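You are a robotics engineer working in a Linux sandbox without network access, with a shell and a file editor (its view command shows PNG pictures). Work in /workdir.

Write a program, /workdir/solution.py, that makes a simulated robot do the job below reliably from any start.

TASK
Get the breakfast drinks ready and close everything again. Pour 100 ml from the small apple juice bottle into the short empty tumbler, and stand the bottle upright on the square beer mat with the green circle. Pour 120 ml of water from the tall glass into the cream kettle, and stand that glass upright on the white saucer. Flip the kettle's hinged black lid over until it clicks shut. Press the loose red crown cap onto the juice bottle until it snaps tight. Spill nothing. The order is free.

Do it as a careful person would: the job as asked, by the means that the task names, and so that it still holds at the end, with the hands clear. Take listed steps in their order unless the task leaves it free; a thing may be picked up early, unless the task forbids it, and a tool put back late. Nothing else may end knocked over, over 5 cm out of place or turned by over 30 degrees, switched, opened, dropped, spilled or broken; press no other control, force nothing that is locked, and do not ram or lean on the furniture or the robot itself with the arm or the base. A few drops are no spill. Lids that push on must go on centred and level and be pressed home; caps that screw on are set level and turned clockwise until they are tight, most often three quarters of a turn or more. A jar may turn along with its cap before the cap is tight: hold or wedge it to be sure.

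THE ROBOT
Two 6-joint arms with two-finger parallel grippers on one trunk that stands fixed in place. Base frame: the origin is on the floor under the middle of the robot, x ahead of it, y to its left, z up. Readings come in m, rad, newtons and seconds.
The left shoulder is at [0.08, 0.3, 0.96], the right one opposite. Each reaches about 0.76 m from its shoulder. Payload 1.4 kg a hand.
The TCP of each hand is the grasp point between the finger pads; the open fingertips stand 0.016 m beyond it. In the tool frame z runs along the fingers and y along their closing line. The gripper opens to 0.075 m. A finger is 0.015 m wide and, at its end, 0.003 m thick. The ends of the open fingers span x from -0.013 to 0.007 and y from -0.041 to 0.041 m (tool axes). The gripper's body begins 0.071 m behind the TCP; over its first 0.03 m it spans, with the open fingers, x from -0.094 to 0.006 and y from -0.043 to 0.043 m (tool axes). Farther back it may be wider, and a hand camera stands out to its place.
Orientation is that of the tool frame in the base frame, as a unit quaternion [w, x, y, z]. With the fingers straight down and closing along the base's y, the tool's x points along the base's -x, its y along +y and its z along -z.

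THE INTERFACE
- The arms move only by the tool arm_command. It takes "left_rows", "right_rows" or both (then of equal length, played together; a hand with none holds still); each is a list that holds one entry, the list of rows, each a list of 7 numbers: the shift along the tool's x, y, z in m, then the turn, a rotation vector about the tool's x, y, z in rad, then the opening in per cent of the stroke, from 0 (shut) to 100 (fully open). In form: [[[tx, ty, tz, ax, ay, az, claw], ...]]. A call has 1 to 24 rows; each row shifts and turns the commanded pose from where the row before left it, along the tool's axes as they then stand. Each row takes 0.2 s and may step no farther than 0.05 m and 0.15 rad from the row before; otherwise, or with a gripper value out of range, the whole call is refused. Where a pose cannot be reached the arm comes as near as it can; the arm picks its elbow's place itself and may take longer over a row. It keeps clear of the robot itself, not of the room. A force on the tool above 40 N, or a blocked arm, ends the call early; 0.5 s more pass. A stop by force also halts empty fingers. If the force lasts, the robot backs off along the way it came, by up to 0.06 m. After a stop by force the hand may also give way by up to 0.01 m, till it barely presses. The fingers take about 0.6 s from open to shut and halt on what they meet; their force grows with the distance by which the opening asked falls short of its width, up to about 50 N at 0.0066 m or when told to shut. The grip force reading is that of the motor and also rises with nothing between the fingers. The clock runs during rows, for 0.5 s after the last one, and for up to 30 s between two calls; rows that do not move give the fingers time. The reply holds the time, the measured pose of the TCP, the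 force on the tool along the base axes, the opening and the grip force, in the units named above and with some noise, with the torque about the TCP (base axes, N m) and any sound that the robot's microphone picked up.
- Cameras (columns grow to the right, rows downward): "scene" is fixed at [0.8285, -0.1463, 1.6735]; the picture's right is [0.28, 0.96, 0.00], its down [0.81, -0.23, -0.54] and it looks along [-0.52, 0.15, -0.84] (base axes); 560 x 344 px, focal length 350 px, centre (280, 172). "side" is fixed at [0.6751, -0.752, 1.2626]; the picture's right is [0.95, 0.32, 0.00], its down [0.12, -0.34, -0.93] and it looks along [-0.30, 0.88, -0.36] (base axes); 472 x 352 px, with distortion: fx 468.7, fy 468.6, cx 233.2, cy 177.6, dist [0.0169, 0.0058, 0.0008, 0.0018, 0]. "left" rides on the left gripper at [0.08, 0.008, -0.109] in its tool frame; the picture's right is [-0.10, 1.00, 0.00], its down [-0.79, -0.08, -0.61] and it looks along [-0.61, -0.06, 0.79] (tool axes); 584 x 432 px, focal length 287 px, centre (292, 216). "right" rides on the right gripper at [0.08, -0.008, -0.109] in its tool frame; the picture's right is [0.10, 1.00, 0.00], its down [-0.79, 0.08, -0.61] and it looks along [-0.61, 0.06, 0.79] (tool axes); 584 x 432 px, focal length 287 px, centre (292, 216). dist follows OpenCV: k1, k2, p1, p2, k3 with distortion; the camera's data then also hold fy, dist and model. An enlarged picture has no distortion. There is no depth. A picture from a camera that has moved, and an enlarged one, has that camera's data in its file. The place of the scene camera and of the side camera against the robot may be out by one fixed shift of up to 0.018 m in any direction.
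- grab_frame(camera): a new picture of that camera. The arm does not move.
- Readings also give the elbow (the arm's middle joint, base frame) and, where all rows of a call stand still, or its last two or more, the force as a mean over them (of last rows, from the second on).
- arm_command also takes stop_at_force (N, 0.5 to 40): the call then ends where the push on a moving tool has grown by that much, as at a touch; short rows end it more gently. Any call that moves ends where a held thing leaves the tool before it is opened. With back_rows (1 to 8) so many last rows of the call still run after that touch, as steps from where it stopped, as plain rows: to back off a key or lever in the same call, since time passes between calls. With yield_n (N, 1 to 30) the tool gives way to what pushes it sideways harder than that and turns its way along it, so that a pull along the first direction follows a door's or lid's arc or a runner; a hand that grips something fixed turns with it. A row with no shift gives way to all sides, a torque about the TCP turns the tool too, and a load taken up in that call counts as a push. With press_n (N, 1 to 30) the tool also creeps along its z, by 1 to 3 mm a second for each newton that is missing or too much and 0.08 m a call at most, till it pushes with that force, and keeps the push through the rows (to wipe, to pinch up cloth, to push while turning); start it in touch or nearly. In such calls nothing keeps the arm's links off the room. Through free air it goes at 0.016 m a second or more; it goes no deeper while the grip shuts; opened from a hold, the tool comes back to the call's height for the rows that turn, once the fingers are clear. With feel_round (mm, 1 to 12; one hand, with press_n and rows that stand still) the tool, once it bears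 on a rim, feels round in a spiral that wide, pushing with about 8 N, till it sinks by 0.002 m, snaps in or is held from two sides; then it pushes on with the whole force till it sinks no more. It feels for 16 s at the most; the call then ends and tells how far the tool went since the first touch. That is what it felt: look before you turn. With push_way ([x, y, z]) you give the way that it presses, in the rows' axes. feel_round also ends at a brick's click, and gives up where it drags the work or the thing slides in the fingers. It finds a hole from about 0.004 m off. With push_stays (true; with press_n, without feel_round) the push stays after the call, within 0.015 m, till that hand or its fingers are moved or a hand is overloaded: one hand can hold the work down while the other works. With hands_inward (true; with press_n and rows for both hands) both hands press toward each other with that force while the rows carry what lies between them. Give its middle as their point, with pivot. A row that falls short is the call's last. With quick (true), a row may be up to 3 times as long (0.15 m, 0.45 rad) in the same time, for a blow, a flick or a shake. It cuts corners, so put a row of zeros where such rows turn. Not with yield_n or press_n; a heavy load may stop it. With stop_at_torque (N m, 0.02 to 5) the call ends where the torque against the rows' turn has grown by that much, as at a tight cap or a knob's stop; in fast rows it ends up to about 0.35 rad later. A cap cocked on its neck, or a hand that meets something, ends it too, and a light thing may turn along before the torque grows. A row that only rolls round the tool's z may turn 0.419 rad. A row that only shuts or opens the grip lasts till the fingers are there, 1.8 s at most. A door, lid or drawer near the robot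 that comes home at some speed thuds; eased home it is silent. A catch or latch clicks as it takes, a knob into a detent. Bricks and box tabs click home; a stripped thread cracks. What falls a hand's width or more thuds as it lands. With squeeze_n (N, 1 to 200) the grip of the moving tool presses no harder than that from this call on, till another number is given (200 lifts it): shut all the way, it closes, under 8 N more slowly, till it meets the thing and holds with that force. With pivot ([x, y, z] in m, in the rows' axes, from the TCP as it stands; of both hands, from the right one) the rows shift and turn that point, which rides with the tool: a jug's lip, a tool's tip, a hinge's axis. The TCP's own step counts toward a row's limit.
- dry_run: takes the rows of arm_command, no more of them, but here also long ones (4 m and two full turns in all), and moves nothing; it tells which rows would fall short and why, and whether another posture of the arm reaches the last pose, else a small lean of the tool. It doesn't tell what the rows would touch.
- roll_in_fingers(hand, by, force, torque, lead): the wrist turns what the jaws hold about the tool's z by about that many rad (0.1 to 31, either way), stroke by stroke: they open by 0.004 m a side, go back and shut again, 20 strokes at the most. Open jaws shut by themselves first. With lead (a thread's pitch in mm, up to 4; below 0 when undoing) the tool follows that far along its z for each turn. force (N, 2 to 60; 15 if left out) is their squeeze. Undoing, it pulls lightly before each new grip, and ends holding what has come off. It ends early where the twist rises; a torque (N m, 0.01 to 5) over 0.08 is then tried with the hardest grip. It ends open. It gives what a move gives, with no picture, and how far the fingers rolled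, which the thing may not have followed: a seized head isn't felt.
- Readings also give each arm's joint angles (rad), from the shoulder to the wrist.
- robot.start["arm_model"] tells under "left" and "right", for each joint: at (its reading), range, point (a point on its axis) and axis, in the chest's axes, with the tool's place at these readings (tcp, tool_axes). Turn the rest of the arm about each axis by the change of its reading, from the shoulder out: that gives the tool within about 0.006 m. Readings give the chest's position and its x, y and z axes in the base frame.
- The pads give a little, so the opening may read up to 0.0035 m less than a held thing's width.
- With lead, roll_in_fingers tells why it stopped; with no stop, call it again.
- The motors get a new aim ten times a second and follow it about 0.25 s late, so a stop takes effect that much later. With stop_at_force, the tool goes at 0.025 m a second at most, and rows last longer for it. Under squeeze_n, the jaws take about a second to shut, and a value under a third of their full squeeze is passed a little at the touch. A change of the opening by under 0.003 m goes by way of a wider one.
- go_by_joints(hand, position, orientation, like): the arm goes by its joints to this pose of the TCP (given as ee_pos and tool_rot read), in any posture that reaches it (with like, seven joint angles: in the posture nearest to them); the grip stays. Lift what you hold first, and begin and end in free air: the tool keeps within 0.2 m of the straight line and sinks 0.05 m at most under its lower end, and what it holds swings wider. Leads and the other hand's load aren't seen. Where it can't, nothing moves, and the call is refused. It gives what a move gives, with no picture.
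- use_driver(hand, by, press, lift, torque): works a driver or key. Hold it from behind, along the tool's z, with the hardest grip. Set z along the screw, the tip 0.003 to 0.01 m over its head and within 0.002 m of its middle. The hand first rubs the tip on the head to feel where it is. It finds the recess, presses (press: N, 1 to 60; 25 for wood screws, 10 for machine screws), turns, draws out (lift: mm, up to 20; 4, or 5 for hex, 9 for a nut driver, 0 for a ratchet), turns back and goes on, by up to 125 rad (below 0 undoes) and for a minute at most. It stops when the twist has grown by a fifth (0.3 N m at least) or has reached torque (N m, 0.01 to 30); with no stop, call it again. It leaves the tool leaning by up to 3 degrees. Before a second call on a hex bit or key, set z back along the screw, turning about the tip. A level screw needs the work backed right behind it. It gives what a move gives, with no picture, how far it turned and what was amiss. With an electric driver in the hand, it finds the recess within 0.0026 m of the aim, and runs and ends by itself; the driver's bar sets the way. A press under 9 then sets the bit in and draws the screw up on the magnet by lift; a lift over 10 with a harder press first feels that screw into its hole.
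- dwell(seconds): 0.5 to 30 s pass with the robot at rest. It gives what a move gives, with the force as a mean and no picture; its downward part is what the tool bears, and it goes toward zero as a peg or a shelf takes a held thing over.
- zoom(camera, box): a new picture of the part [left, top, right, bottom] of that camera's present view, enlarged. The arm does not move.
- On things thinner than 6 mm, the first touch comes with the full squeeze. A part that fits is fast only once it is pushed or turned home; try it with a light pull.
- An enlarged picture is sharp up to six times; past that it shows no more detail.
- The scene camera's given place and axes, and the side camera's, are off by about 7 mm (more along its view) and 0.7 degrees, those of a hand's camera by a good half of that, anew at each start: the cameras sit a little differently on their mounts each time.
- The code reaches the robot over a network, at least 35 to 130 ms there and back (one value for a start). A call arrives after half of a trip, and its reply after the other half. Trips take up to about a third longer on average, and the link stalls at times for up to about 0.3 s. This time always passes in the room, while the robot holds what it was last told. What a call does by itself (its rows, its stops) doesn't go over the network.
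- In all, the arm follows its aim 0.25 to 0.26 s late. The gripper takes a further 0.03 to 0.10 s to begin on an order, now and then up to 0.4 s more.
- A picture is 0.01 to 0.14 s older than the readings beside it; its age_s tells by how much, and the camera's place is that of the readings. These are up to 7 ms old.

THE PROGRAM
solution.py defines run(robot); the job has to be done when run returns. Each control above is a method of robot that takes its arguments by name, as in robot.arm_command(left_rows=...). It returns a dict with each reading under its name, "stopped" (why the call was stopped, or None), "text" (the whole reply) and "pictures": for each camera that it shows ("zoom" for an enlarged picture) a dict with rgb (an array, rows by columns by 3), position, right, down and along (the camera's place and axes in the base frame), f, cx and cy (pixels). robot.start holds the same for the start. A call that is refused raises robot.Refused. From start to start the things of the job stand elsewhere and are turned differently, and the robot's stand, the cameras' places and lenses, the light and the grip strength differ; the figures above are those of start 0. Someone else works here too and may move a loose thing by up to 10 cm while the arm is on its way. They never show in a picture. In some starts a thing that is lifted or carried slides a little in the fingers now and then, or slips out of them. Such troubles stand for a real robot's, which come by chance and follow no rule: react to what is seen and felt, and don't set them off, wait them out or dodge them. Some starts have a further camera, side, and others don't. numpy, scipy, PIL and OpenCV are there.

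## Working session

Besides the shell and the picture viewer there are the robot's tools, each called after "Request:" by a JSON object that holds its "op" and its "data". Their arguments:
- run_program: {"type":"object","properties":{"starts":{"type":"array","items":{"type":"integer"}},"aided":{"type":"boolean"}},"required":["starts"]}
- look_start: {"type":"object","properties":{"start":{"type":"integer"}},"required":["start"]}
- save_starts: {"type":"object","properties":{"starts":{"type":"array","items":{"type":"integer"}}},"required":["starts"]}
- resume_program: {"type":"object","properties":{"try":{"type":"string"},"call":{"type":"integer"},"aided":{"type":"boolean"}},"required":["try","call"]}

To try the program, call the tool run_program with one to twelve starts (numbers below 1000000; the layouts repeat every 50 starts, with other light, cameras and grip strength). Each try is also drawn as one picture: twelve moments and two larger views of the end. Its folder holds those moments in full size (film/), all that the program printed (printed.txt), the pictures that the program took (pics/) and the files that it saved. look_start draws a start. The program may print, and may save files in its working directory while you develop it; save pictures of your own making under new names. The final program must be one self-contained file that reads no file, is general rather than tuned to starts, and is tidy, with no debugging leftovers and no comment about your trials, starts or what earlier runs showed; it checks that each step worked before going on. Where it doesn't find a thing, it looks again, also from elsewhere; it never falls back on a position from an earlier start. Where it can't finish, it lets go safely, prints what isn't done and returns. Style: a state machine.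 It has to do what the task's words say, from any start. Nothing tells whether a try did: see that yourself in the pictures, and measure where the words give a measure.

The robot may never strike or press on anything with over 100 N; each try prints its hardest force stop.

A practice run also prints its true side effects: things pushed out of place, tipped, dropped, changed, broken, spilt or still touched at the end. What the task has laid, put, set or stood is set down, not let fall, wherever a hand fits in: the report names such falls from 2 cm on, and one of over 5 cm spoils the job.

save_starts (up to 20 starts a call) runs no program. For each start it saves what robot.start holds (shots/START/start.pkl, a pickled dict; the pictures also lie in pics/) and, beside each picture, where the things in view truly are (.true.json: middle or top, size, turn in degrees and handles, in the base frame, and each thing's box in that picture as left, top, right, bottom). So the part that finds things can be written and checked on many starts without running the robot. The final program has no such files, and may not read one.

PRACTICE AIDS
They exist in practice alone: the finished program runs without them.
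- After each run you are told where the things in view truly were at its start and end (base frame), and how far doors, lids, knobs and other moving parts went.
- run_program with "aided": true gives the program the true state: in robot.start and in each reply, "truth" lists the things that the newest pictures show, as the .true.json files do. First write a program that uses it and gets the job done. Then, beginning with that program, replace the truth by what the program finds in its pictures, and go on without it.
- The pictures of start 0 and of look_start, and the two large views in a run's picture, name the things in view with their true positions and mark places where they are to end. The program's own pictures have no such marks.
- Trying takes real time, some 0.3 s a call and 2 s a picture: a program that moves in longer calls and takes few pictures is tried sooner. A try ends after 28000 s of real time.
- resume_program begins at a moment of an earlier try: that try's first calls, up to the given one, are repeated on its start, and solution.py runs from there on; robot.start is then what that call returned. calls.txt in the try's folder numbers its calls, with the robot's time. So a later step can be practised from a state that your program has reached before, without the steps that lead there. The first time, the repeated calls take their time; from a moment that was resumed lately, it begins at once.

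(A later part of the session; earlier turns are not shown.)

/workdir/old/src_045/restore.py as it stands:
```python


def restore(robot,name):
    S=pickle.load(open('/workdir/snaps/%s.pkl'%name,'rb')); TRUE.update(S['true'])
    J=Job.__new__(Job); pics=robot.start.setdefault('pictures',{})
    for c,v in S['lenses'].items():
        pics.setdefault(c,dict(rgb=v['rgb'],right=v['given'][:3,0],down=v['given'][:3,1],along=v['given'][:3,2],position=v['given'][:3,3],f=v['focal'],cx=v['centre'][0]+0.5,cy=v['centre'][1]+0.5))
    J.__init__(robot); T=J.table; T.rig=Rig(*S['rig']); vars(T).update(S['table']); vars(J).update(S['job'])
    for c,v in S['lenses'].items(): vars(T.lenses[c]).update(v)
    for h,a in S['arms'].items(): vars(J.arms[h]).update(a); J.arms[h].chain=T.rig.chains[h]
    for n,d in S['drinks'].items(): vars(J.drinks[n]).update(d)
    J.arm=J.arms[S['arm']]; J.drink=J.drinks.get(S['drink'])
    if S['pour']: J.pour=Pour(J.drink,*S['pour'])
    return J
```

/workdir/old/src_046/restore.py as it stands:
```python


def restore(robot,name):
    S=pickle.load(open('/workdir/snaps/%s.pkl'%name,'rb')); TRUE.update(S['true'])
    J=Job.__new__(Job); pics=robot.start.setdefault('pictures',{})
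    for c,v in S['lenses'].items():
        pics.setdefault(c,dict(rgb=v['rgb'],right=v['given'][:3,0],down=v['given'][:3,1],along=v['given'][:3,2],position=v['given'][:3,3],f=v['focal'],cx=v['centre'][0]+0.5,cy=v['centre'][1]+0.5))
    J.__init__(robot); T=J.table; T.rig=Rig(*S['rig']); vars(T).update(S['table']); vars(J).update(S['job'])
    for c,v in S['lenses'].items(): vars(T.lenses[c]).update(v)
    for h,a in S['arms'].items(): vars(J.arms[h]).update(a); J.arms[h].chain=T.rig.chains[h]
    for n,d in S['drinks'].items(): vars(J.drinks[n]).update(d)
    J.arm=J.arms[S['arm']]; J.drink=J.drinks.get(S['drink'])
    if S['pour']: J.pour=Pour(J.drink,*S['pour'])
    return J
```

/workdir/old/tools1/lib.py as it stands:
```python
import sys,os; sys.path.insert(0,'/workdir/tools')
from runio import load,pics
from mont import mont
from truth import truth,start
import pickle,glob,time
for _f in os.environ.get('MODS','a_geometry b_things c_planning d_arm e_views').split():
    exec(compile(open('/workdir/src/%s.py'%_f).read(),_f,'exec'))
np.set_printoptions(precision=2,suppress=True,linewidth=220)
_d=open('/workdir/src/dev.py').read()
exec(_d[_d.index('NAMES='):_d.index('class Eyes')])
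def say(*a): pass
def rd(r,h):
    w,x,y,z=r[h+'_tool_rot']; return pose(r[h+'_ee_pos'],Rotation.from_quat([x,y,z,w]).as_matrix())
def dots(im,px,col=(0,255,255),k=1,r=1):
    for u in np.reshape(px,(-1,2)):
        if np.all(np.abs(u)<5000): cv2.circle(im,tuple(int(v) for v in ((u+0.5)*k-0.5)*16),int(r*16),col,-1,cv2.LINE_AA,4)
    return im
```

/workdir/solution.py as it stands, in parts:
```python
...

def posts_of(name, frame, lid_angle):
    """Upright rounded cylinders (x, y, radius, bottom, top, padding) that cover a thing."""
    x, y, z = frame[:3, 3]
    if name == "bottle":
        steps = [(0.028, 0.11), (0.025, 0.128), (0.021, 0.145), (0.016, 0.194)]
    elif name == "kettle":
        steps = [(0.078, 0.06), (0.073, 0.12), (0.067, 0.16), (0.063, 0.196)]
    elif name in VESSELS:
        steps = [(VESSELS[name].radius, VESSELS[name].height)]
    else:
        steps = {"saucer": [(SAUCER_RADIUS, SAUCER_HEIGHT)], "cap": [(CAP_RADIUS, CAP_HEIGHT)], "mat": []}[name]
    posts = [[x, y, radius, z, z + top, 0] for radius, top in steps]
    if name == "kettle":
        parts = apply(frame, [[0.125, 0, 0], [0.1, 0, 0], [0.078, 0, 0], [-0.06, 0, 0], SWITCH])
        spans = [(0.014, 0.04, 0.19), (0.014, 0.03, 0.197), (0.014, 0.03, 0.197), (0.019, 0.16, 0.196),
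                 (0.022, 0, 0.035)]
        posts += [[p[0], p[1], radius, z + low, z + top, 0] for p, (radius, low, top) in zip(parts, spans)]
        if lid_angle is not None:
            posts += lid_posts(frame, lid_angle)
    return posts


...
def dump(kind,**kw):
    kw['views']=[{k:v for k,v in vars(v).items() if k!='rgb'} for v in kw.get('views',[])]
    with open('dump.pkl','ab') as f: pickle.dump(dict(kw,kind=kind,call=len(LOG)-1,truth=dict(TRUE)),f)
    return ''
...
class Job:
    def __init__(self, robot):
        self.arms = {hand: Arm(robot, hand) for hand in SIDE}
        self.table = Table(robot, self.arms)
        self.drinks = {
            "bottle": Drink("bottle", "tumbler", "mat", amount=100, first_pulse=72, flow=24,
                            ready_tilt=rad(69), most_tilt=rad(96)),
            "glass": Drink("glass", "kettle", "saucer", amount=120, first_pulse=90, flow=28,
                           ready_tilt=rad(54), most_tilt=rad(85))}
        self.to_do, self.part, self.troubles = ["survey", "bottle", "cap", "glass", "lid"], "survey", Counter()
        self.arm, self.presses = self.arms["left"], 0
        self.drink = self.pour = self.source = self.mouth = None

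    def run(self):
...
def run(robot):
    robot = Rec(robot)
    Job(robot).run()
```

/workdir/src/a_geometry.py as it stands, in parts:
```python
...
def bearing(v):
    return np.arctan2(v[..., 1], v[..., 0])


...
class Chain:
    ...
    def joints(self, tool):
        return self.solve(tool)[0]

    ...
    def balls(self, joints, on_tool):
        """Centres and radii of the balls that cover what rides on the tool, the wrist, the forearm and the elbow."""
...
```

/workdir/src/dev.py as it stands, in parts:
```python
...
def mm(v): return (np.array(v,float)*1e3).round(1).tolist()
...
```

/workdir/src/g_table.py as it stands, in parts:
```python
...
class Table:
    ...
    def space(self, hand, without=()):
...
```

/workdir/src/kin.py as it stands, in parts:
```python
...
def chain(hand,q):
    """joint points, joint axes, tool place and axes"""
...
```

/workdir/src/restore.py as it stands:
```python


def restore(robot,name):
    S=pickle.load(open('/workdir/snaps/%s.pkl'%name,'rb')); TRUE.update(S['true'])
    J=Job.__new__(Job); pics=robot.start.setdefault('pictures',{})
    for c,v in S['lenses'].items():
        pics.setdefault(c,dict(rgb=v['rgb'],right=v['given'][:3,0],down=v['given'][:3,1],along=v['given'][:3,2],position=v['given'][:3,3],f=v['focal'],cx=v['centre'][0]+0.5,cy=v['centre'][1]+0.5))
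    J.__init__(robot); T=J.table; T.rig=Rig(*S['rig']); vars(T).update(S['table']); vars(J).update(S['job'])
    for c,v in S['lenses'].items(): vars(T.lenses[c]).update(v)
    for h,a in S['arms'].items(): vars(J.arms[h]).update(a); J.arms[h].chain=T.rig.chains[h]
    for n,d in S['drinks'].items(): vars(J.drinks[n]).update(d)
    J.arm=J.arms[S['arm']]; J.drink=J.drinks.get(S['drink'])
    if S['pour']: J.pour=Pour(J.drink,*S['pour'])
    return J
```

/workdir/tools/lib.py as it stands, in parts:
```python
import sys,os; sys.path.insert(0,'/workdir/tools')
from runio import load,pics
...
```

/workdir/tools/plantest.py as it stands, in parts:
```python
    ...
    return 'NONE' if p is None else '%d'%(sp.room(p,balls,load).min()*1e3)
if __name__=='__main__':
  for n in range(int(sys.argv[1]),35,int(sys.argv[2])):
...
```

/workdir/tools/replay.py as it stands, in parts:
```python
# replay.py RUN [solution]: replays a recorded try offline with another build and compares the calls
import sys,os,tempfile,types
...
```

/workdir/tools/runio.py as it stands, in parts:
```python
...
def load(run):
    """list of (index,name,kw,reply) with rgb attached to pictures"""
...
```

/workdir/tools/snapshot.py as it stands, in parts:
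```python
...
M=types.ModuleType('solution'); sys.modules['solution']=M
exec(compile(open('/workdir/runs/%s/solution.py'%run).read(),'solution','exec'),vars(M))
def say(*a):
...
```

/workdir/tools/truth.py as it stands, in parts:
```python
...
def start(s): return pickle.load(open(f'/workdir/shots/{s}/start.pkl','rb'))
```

```bash
cd /workdir; cat > tools/probe.py <<'E'
# probe(run, call): replays a try with its own solution up to just before that call; returns module, job and the stack's frames
import sys,os,tempfile,types,gc
sys.path.insert(0,'/workdir/tools')
from runio import load
import numpy as np
from PIL import Image
class Stop(BaseException): pass
def probe(run,call,src=None):
    L=load(run); cwd=os.getcwd(); os.chdir(tempfile.mkdtemp()); frames={}
    def rep(i):
        r=dict(L[i][2]); r['pictures']={c:dict(p,rgb=np.array(Image.open(p['file']).convert('RGB'))) for c,p in r['pictures'].items()}; return r
    class Replay:
        class Refused(Exception): pass
        def __init__(s): s.start=rep(0); s.i=0
        def __getattr__(s,name):
            def f(**kw):
                s.i+=1; assert L[s.i][0]==name,(s.i,L[s.i][0],name)
                if s.i==call:
                    fr=sys._getframe()
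                    while fr: frames.setdefault(fr.f_code.co_name,dict(fr.f_locals)); fr=fr.f_back
                    import pickle,copy
                    J=[o for o in gc.get_objects() if isinstance(o,M.Job)][0]; frames['J']=J; hook(M,J,frames,L); os._exit(0)
                return rep(s.i)
            return f
    M=types.ModuleType('solution'); sys.modules['solution']=M
    exec(compile(open(src or '/workdir/runs/%s/solution.py'%run).read(),'solution','exec'),vars(M))
    M.dump=lambda *a,**k:''
    M.run(Replay())
def hook(M,J,frames,L):
    import pickle
    T=J.table
    S=dict(arms={h:{k:v for k,v in vars(x).items() if k not in ('robot','chain','nominal')} for h,x in J.arms.items()},
           rig=(T.rig.home,T.rig.values),table={k:getattr(T,k) for k in ('things','doubted','lid_angle','far')},
           lenses={c:dict(vars(v)) for c,v in T.lenses.items()},drinks={n:dict(vars(d)) for n,d in J.drinks.items()},
           job={k:getattr(J,k) for k in ('to_do','part','troubles','presses','source','mouth')},arm=J.arm.hand,drink=J.drink and J.drink.vessel,
           pour=J.pour and (J.pour.place,J.pour.choice,J.pour.merit),true=dict(M.TRUE),
           frames={n:{k:v for k,v in f.items() if isinstance(v,(np.ndarray,int,float,str))} for n,f in frames.items() if n!='J'})
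    pickle.dump(S,open('/workdir/snaps/%s_%s.pkl'%(sys.argv[1],sys.argv[2]),'wb')); print('saved',list(frames),flush=True)
if __name__=='__main__': probe(sys.argv[1],int(sys.argv[2]))
E
cat >> tools/lib.py <<'E'
def snap(name,n=0):
    class Fake:
        def __init__(s): s.start=start(n)
    g=dict(globals()); exec(open('/workdir/src/restore.py').read(),g); return g['restore'](Fake(),name),pickle.load(open('/workdir/snaps/%s.pkl'%name,'rb'))
E
(OMP_NUM_THREADS=1 python3 tools/probe.py 047_start101 339 &  W=190 tools/lg 047_start119 40 175 "None \['stops so far [0-9]+'\]|lift |(locate|presence) (kettle|glass)|lookout|locate" | sed -E 's/(true )?err None//'; wait)
```

```text
[41] level bottle ['scene', 'right'] 0.1193 219.2 ml q 0.60 seen 2.00 rival 0.54
[42] lookout glass left merit -0.13 [0.3124 0.004 0.9429]
[45] level glass ['scene', 'left'] 0.0985 195.1 ml q 0.74 seen 2.00 rival 0.30
[45] order bottle [24.4, 32.1]
[45] order glass [32.1, 25.0]
[45] STATE clear_hands survey t 85.2
[45] STATE choose survey t 85.2
[45] STATE check_drink glass t 85.2
[46] locate kettle ['scene'] reach 0.035 moved [0.6, -0.6, 0.0] q 0.69 seen 1.00 
[46] presence kettle q 0.69 seen 1.00 ratio 1.00
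[47] locate glass ['scene'] reach 0.035 moved [-1.4, 0.6, 0.0] q 0.79 seen 0.95 
[47] presence glass q 0.76 seen 0.95 ratio 1.00
[48] locate tumbler ['scene'] reach 0.035 moved [0.0, 0.0, 0.0] q 0.78 seen 1.00 
[48] presence tumbler q 0.73 seen 1.00 ratio 1.00
[49] locate bottle ['scene'] reach 0.035 moved [-1.8, 0.6, 0.0] q 0.77 seen 1.00 
[49] presence bottle q 0.72 seen 1.00 ratio 0.99
[49] standing off by [192.3] true None
[49] STATE take_vessel glass t 85.2
[50] locate kettle ['scene'] reach 0.035 moved [0.6, -0.6, 0.0] q 0.69 seen 1.00 
[50] presence kettle q 0.68 seen 1.00 ratio 1.00
[50] plan glass left [32.1] [4.9, 0.0, 109.1] pitch 10
[52] locate glass ['scene'] reach 0.035 moved [-1.4, 0.6, 0.0] q 0.80 seen 0.95 
[52] presence glass q 0.77 seen 0.95 ratio 1.00
[56] locate glass ['scene', 'left'] reach 0.035 moved [-1.8, 0.6, 0.0] q 0.55 seen 1.61 
[56] presence glass q 0.56 seen 1.59 ratio 1.03
[58] grasp glass width 0.0597 tool err [0.8, -0.5, -0.0]
[58] STATE lift_vessel glass t 104.7
[60] lift 0.005 borne 3.8 of 4.7 tool err [-0.0, -1.6, 2.9] 
[61] lift 0.02 borne 4.2 of 4.7 tool err [0.8, -1.8, 3.8] 
[62] lift 0.04 borne 4.3 of 4.7 tool err [0.2, -0.3, 2.4] 
[63] lift 0.06 borne 4.4 of 4.7 tool err [0.2, -0.2, 2.6] 
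[64] grip glass swing 0 slide 0 q 0.69 seen 0.92 
[64] STATE carry_to_receiver glass t 108.8
[65] locate kettle ['scene'] reach 0.035 moved [0.6, -0.6, 0.0] q 0.69 seen 1.00 
[65] presence kettle q 0.68 seen 1.00 ratio 1.00
[66] locate tumbler ['scene'] reach 0.035 moved [0.0, 0.0, 0.0] q 0.78 seen 1.00 
[66] presence tumbler q 0.73 seen 1.00 ratio 1.00
[67] locate bottle ['scene'] reach 0.035 moved [-1.8, 0.6, 0.0] q 0.77 seen 1.00 
[67] presence bottle q 0.72 seen 1.00 ratio 0.99
[67] pour plan [31.3] way/turn [ 52. -88.] [54.6, 13.4]
[68] STATE pour_pulse glass t 113.2
[69] locate kettle ['scene'] reach 0.035 moved [0.6, -0.6, 0.0] q 0.69 seen 1.00 
[69] presence kettle q 0.68 seen 1.00 ratio 1.00
[71] locate kettle ['scene'] reach 0.035 moved [0.0, -0.6, 0.0] q 0.70 seen 1.00 
[71] presence kettle q 0.69 seen 1.00 ratio 1.00
[74] before ready: tool err [-0.4, 0.2, 5.0] tilt miss -0.12
[75] ready: tool err [0.3, 0.1, 1.7] tilt miss -0.20 
[75] PULSE glass start 54.0 peak 79.07 rows 23 error 0.00 expect 90.0 from 195.1
[78] grip glass swing 0 slide 0 q 0.65 seen 0.94 
[80] level glass ['scene'] 0.0615 108.3 ml q 0.69 seen 0.90 rival 0.39
[80] POURED glass 86.8 (expected 90.0) error now -0.29
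[80] STATE carry_to_receiver glass t 129.8
[81] locate kettle ['scene'] reach 0.035 moved [0.6, -0.6, 0.0] q 0.68 seen 1.00 
[81] presence kettle q 0.67 seen 1.00 ratio 1.00
[82] locate tumbler ['scene'] reach 0.035 moved [0.0, 0.0, 0.0] q 0.77 seen 1.00 
[82] presence tumbler q 0.73 seen 1.00 ratio 1.00
[83] locate bottle ['scene'] reach 0.035 moved [-1.8, 0.6, 0.0] q 0.77 seen 1.00 
[83] presence bottle q 0.72 seen 1.00 ratio 0.99
[83] pour plan [31.3] way/turn [ 52. -88.] [54.6, 13.4]
[84] STATE pour_pulse glass t 131.3
[85] locate kettle ['scene'] reach 0.035 moved [0.6, -0.6, 0.0] q 0.68 seen 1.00 
[85] presence kettle q 0.67 seen 1.00 ratio 1.00
[87] locate kettle ['scene'] reach 0.035 moved [0.0, -0.6, 0.0] q 0.69 seen 1.00 
[87] presence kettle q 0.69 seen 1.00 ratio 1.00
[93] before ready: tool err [-0.1, -0.0, 6.9] tilt miss -0.13
[94] ready: tool err [0.2, 0.0, 0.9] tilt miss -0.15 
[94] PULSE glass start 65.7 peak 82.80 rows 13 error -0.29 expect 33.2 from 108.3
[97] grip glass swing 0 slide 0 q 0.67 seen 0.94 
[99] level glass ['scene'] 0.0475 76.2 ml q 0.64 seen 1.00 rival 0.66
[99] POURED glass 118.9 (expected 120.0) error now -0.35
[99] STATE carry_to_stand glass t 148.6
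[100] locate kettle ['scene'] reach 0.035 moved [0.6, -0.6, 0.0] q 0.68 seen 1.00 
[100] presence kettle q 0.67 seen 1.00 ratio 1.00
[101] locate tumbler ['scene'] reach 0.035 moved [0.0, 0.0, 0.0] q 0.78 seen 1.00 
[101] presence tumbler q 0.73 seen 1.00 ratio 1.00
[102] locate bottle ['scene'] reach 0.035 moved [-1.8, 0.6, 0.0] q 0.77 seen 1.00 
[102] presence bottle q 0.72 seen 1.00 ratio 0.99
[102] stand plan [34.7]
[104] grip glass swing 0 slide 0 q 0.60 seen 0.94 
[105] locate saucer ['scene'] reach 0.035 moved [1.2, -0.6, 0.0] q 0.94 seen 0.83 
[105] presence saucer q 0.89 seen 0.83 ratio 0.99
[112] down: tool err [1.4, -2.3, 6.0] 
[114] STATE clear_hands glass t 160.5
[116] STATE choose glass t 167.9
[116] STATE check_drink glass t 167.9
[117] locate kettle ['scene'] reach 0.035 moved [0.6, -0.6, 0.0] q 0.69 seen 1.00 
[117] presence kettle q 0.69 seen 1.00 ratio 1.00
[118] locate tumbler ['scene'] reach 0.035 moved [0.0, 0.0, 0.0] q 0.78 seen 1.00 
[118] presence tumbler q 0.73 seen 1.00 ratio 1.00
[119] locate bottle ['scene'] reach 0.035 moved [-1.8, 0.6, 0.0] q 0.77 seen 1.00 
[119] presence bottle q 0.72 seen 1.00 ratio 0.99
[120] locate glass ['scene'] reach 0.035 moved [-0.6, 0.6, 0.0] q 0.73 seen 1.00 
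[120] presence glass q 0.71 seen 1.00 ratio 1.00
[121] lookout glass right merit -0.13 [ 0.262 -0.2941 0.95 ]
[124] lookout glass left merit -0.22 [ 0.2897 -0.1861 0.9465]
[129] level glass ['scene', 'right', 'left'] 0.0465 73.9 ml q 0.71 seen 3.00 rival 0.42
[129] CHECKED glass 121.17764499124172 was 118.9
[129] standing off by [5.9] true None
[129] STATE clear_hands glass t 190.0
[129] STATE choose glass t 190.0
[129] STATE shut_lid lid t 190.0
[130] locate kettle ['scene'] reach 0.035 moved [0.6, -0.6, 0.0] q 0.69 seen 1.00 
[130] presence kettle q 0.68 seen 1.00 ratio 1.00
[131] locate tumbler ['scene'] reach 0.035 moved [0.0, 0.0, 0.0] q 0.78 seen 1.00 
[131] presence tumbler q 0.73 seen 1.00 ratio 1.00
[132] locate bottle ['scene'] reach 0.035 moved [-1.8, 0.6, 0.0] q 0.77 seen 1.00 
[132] presence bottle q 0.72 seen 1.00 ratio 1.00
[133] locate glass ['scene'] reach 0.035 moved [-0.6, 0.6, 0.0] q 0.74 seen 1.00 
[133] presence glass q 0.71 seen 1.00 ratio 1.00
[133] lid plan right [26.5, 37.1]
[135] locate kettle ['scene'] reach 0.035 moved [0.6, -0.6, 0.0] q 0.69 seen 1.00 
[135] presence kettle q 0.68 seen 1.00 ratio 1.00
[138] locate kettle ['scene'] reach 0.035 moved [0.6, -0.6, 0.0] q 0.66 seen 0.74 
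[138] presence kettle q 0.65 seen 0.74 ratio 0.99
[139] REPLY arm_command None ['heard: click']
[142] STATE clear_hands lid t 204.2
[143] STATE choose lid t 207.6
[143] STATE check_drink bottle t 207.6
[144] locate kettle ['scene'] reach 0.035 moved [-1.2, 0.6, 0.0] q 0.83 seen 1.00 
[144] presence kettle q 0.83 seen 1.00 ratio 1.00
[145] locate tumbler ['scene'] reach 0.035 moved [0.0, 0.0, 0.0] q 0.78 seen 1.00 
[145] presence tumbler q 0.73 seen 1.00 ratio 1.00
[146] locate bottle ['scene'] reach 0.035 moved [-1.8, 0.6, 0.0] q 0.77 seen 1.00 
[146] presence bottle q 0.72 seen 1.00 ratio 0.99
[147] locate glass ['scene'] reach 0.035 moved [-0.6, 0.6, 0.0] q 0.74 seen 1.00 
[147] presence glass q 0.71 seen 1.00 ratio 1.00
[147] standing off by [206.3] true None
[147] STATE take_vessel bottle t 207.6
[148] locate tumbler ['scene'] reach 0.035 moved [0.0, 0.0, 0.0] q 0.78 seen 1.00 
[148] presence tumbler q 0.73 seen 1.00 ratio 1.00
[148] plan bottle right [25.0] [4.7, 0.0, 80.2] pitch 21
[150] locate bottle ['scene'] reach 0.035 moved [-1.8, 0.6, 0.0] q 0.77 seen 1.00 
[150] presence bottle q 0.71 seen 1.00 ratio 0.99
[153] locate bottle ['scene', 'right'] reach 0.035 moved [0.6, -2.0, 0.0] q 0.56 seen 1.78 
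[153] presence bottle q 0.55 seen 1.78 ratio 1.00
[156] locate bottle ['scene', 'right'] reach 0.035 moved [-1.4, 0.0, 0.0] q 0.63 seen 1.49 
[156] presence bottle q 0.56 seen 1.67 ratio 0.99
[159] grasp bottle width 0.055 tool err [0.0, 0.6, -0.8]
[159] STATE lift_vessel bottle t 223.3
[161] lift 0.005 borne 4.6 of 4.5 tool err [0.1, 0.4, -5.1] 
[162] lift 0.02 borne 4.2 of 4.5 tool err [1.1, 0.5, -1.9] 
[163] lift 0.04 borne 4.4 of 4.5 tool err [-0.4, -0.6, -4.9] 
[164] lift 0.06 borne 4.4 of 4.5 tool err [-0.1, 0.1, -4.1] 
[165] grip bottle swing 0 slide 0 q 0.62 seen 0.88 
[165] STATE carry_to_receiver bottle t 227.3
[166] locate kettle ['scene'] reach 0.035 moved [-1.2, 0.0, 0.0] q 0.84 seen 1.00 
[166] presence kettle q 0.84 seen 1.00 ratio 1.00
[167] locate tumbler ['scene'] reach 0.035 moved [0.0, 0.0, 0.0] q 0.79 seen 1.00 
[167] presence tumbler q 0.73 seen 1.00 ratio 1.00
[168] locate glass ['scene'] reach 0.035 moved [-0.6, 0.6, 0.0] q 0.74 seen 1.00 
[168] presence glass q 0.71 seen 1.00 ratio 1.00
[168] pour plan [13.0] way/turn [-18. 75.] [34.8, -7.4]
[169] STATE pour_pulse bottle t 230.8
[170] locate tumbler ['scene'] reach 0.035 moved [0.0, 0.0, 0.0] q 0.79 seen 1.00 
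[170] presence tumbler q 0.74 seen 1.00 ratio 1.00
[172] locate tumbler ['scene'] reach 0.035 moved [0.0, 0.0, 0.0] q 0.79 seen 1.00 
[172] presence tumbler q 0.74 seen 1.00 ratio 1.00
[175] before ready: tool err [-0.6, 0.9, 3.3] tilt miss -0.33
saved ['f', 'send', 'follow', 'travel', 'carry_to_receiver', 'run', 'probe', '<module>', 'J']
```

```bash
cd /workdir; W=190 tools/lg 047_start119 175 285 "None \['stops so far [0-9]+'\]|lift |(locate|presence) (kettle|glass|bottle)|lookout|STATE (clear|choose)" | sed -E 's/(true )?err None//' | grep -vE "(locate|presence) (kettle|glass|bottle)" | head -60; cat > /tmp/r1.py <<'E'
exec(open('/workdir/tools/lib.py').read())
J,S=snap('047_start101_339'); T=J.table; arm=J.arm
path=S['frames']['travel']['path']; sp=T.space(arm.hand)
print('kettle',T.things['kettle'][:3,3],np.degrees(bearing(T.things['kettle'][:3,0])))
room=sp.room(path,arm.balls(),arm.load()); j=arm.chain.joints(path)
print(len(path))
for p,r,q in list(zip(path,room,j))[::2]: print(mm(p[:3,3]),'yaw %.0f room %.0f'%(np.degrees(bearing(p[:3,2])),r*1e3),np.degrees(q).round())
L=load('047_start101'); print(len(list(L[339][1].values())[0][0]),L[339][2]['time']-L[338][2]['time'],L[339][2]['text'][:600])
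E
OMP_NUM_THREADS=1 python3 /tmp/r1.py
```

```text
[175] before ready: tool err [-0.6, 0.9, 3.3] tilt miss -0.33
[176] ready: tool err [0.2, -0.3, -2.4] tilt miss 0.10 
[176] PULSE bottle start 69.2 peak 88.55 rows 22 error 0.00 expect 72.0 from 219.2
[179] grip bottle swing -2 slide 0 q 0.52 seen 0.93 
[181] level tumbler ['scene'] 0.0325 63.7 ml q 0.78 seen 1.00 rival 0.62
[181] POURED bottle 63.7 (expected 66.0) error now -0.16
[181] STATE carry_to_receiver bottle t 249.2
[183] locate tumbler ['scene'] reach 0.035 moved [4.4, -1.4, 0.0] q 0.75 seen 1.00 
[183] presence tumbler q 0.70 seen 1.00 ratio 0.98
[184] pour plan [-10.6] way/turn [-18. 82.] [33.4, -7.4]
[185] STATE pour_pulse bottle t 251.8
[186] locate tumbler ['scene'] reach 0.035 moved [4.4, -1.4, 0.0] q 0.75 seen 1.00 
[186] presence tumbler q 0.70 seen 1.00 ratio 0.98
[188] locate tumbler ['scene'] reach 0.035 moved [5.0, -1.4, 0.0] q 0.75 seen 1.00 
[188] presence tumbler q 0.69 seen 1.00 ratio 0.98
[193] before ready: tool err [-0.3, 0.9, 3.5] tilt miss -0.18
[194] ready: tool err [0.9, 0.7, 3.2] tilt miss 0.06 
[194] PULSE bottle start 75.2 peak 90.56 rows 15 error -0.16 expect 36.3 from 155.4
[197] grip bottle swing -4 slide 0 q 0.45 seen 0.88 
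[199] level tumbler ['scene'] 0.0400 92.1 ml q 0.80 seen 1.00 rival 0.42
[199] POURED bottle 92.1 (expected 97.5) error now -0.38
[199] STATE carry_to_receiver bottle t 269.6
[201] locate tumbler ['scene'] reach 0.035 moved [6.4, -0.8, 0.0] q 0.77 seen 1.00 
[201] presence tumbler q 0.71 seen 1.00 ratio 0.98
[202] pour plan [-131.8] way/turn [118. -88.] [58.9, 6.1]
[202] TROUBLE Trouble('no room to pour into the tumbler') 
[202] STATE recover bottle t 269.6
[202] stand plan [16.8]
[210] down: tool err [-0.1, 1.7, 5.7] 
[212] STATE clear_hands bottle t 281.8
[214] STATE choose bottle t 289.0
[214] STATE check_drink bottle t 289.0
[216] locate tumbler ['scene'] reach 0.035 moved [6.4, -0.8, 0.0] q 0.77 seen 1.00 
[216] presence tumbler q 0.71 seen 1.00 ratio 0.98
[218] standing off by [206.3] true None
[218] STATE take_vessel bottle t 289.0
[219] locate tumbler ['scene'] reach 0.035 moved [6.4, -0.8, 0.0] q 0.77 seen 1.00 
[219] presence tumbler q 0.70 seen 1.00 ratio 0.98
[219] plan bottle right [25.0] [4.7, 0.0, 80.2] pitch 21
[230] grasp bottle width 0.0516 tool err [0.6, -0.2, -0.0]
[230] STATE lift_vessel bottle t 304.6
[232] lift 0.005 borne 3.9 of 3.6 tool err [0.9, -0.8, -4.0] 
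[233] lift 0.02 borne 3.1 of 3.6 tool err [2.2, 0.6, 0.0] 
[234] lift 0.04 borne 3.2 of 3.6 tool err [2.1, -1.4, -3.6] 
[235] lift 0.06 borne 3.2 of 3.6 tool err [0.7, -0.9, -3.4] 
[236] grip bottle swing 0 slide 0 q 0.55 seen 0.86 
[236] STATE carry_to_receiver bottle t 308.6
[238] locate tumbler ['scene'] reach 0.035 moved [6.4, -0.8, 0.0] q 0.77 seen 1.00 
[238] presence tumbler q 0.71 seen 1.00 ratio 0.98
[239] pour plan [-13.6] way/turn [107. -91.] [99.8, 4.8]
[240] STATE pour_pulse bottle t 312.5
[241] locate tumbler ['scene'] reach 0.035 moved [6.4, -0.8, 0.0] q 0.77 seen 1.00 
[241] presence tumbler q 0.71 seen 1.00 ratio 0.98
[243] locate tumbler ['scene'] reach 0.035 moved [7.0, -0.8, 0.0] q 0.77 seen 0.79 
[243] presence tumbler q 0.69 seen 0.79 ratio 0.97
[248] before ready: tool err [0.3, 0.7, -5.8] tilt miss 0.02
[251] ready: tool err [-0.3, 0.8, 6.4] tilt miss -0.22 
[251] PULSE bottle start 77.5 peak 90.12 rows 10 error -0.38 expect 9.0 from 127.1
[254] grip bottle swing -2 slide 0 q 0.50 seen 0.94 
[256] level tumbler ['scene'] 0.0448 110.3 ml q 0.78 seen 1.00 rival 0.45
kettle [ 0.52 -0.16  0.75] -48.78326369971009
35
[282.1, -195.0, 921.1] yaw -70 room 49 [-66.  27. 125. -54.  -4.   2.]
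[282.1, -195.0, 944.0] yaw -70 room 66 [-66.  23. 123. -49.  -4.   2.]
[282.1, -195.0, 966.9] yaw -70 room 74 [-66.  20. 121. -44.  -4.   2.]
[302.0, -188.3, 986.8] yaw -67 room 94 [-64.  17. 119. -40.  -3.   2.]
[321.9, -181.7, 1006.6] yaw -63 room 100 [-62.  16. 116. -35.  -1.   2.]
[341.8, -175.0, 1026.5] yaw -60 room 86 [-61.  14. 113. -31.   1.   1.]
[361.8, -168.3, 1046.4] yaw -56 room 68 [-59.  14. 109. -26.   3.   1.]
[381.7, -161.6, 1066.3] yaw -53 room 51 [-58.  14. 104. -21.   5.   1.]
[401.6, -154.9, 1086.2] yaw -49 room 46 [-56.  14.  99. -16.   7.   0.]
[421.5, -148.2, 1106.1] yaw -46 room 54 [-55.  15.  93. -12.   9.  -0.]
[441.4, -141.5, 1126.0] yaw -42 room 72 [-53.  17.  87.  -7.  11.  -0.]
[467.0, -128.4, 1124.3] yaw -42 room 70 [-49.  18.  85.  -7.   7.   0.]
[492.6, -115.4, 1122.6] yaw -42 room 63 [-46.  20.  83.  -7.   4.   1.]
[518.3, -102.3, 1120.9] yaw -41 room 57 [-42.  22.  81.  -6.   1.   1.]
[543.9, -89.3, 1119.3] yaw -41 room 54 [-39.  24.  78.  -6.  -3.   2.]
[569.5, -76.2, 1117.6] yaw -41 room 57 [-36.  27.  74.  -5.  -5.   2.]
[595.1, -63.1, 1115.9] yaw -41 room 68 [-33.  31.  69.  -3.  -8.   3.]
[607.9, -56.6, 1115.1] yaw -41 room 76 [-31.  33.  66.  -2. -10.   3.]Traceback (most recent call last):
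  File "/tmp/r1.py", line 8, in <module>
    L=load('047_start101'); print(len(list(L[339][1].values())[0][0]),L[339][2]['time']-L[338][2]['time'],L[339][2]['text'][:600])
                                                                                        ~~~~~~~~~^^^^^^^^
KeyError: 'time'
```

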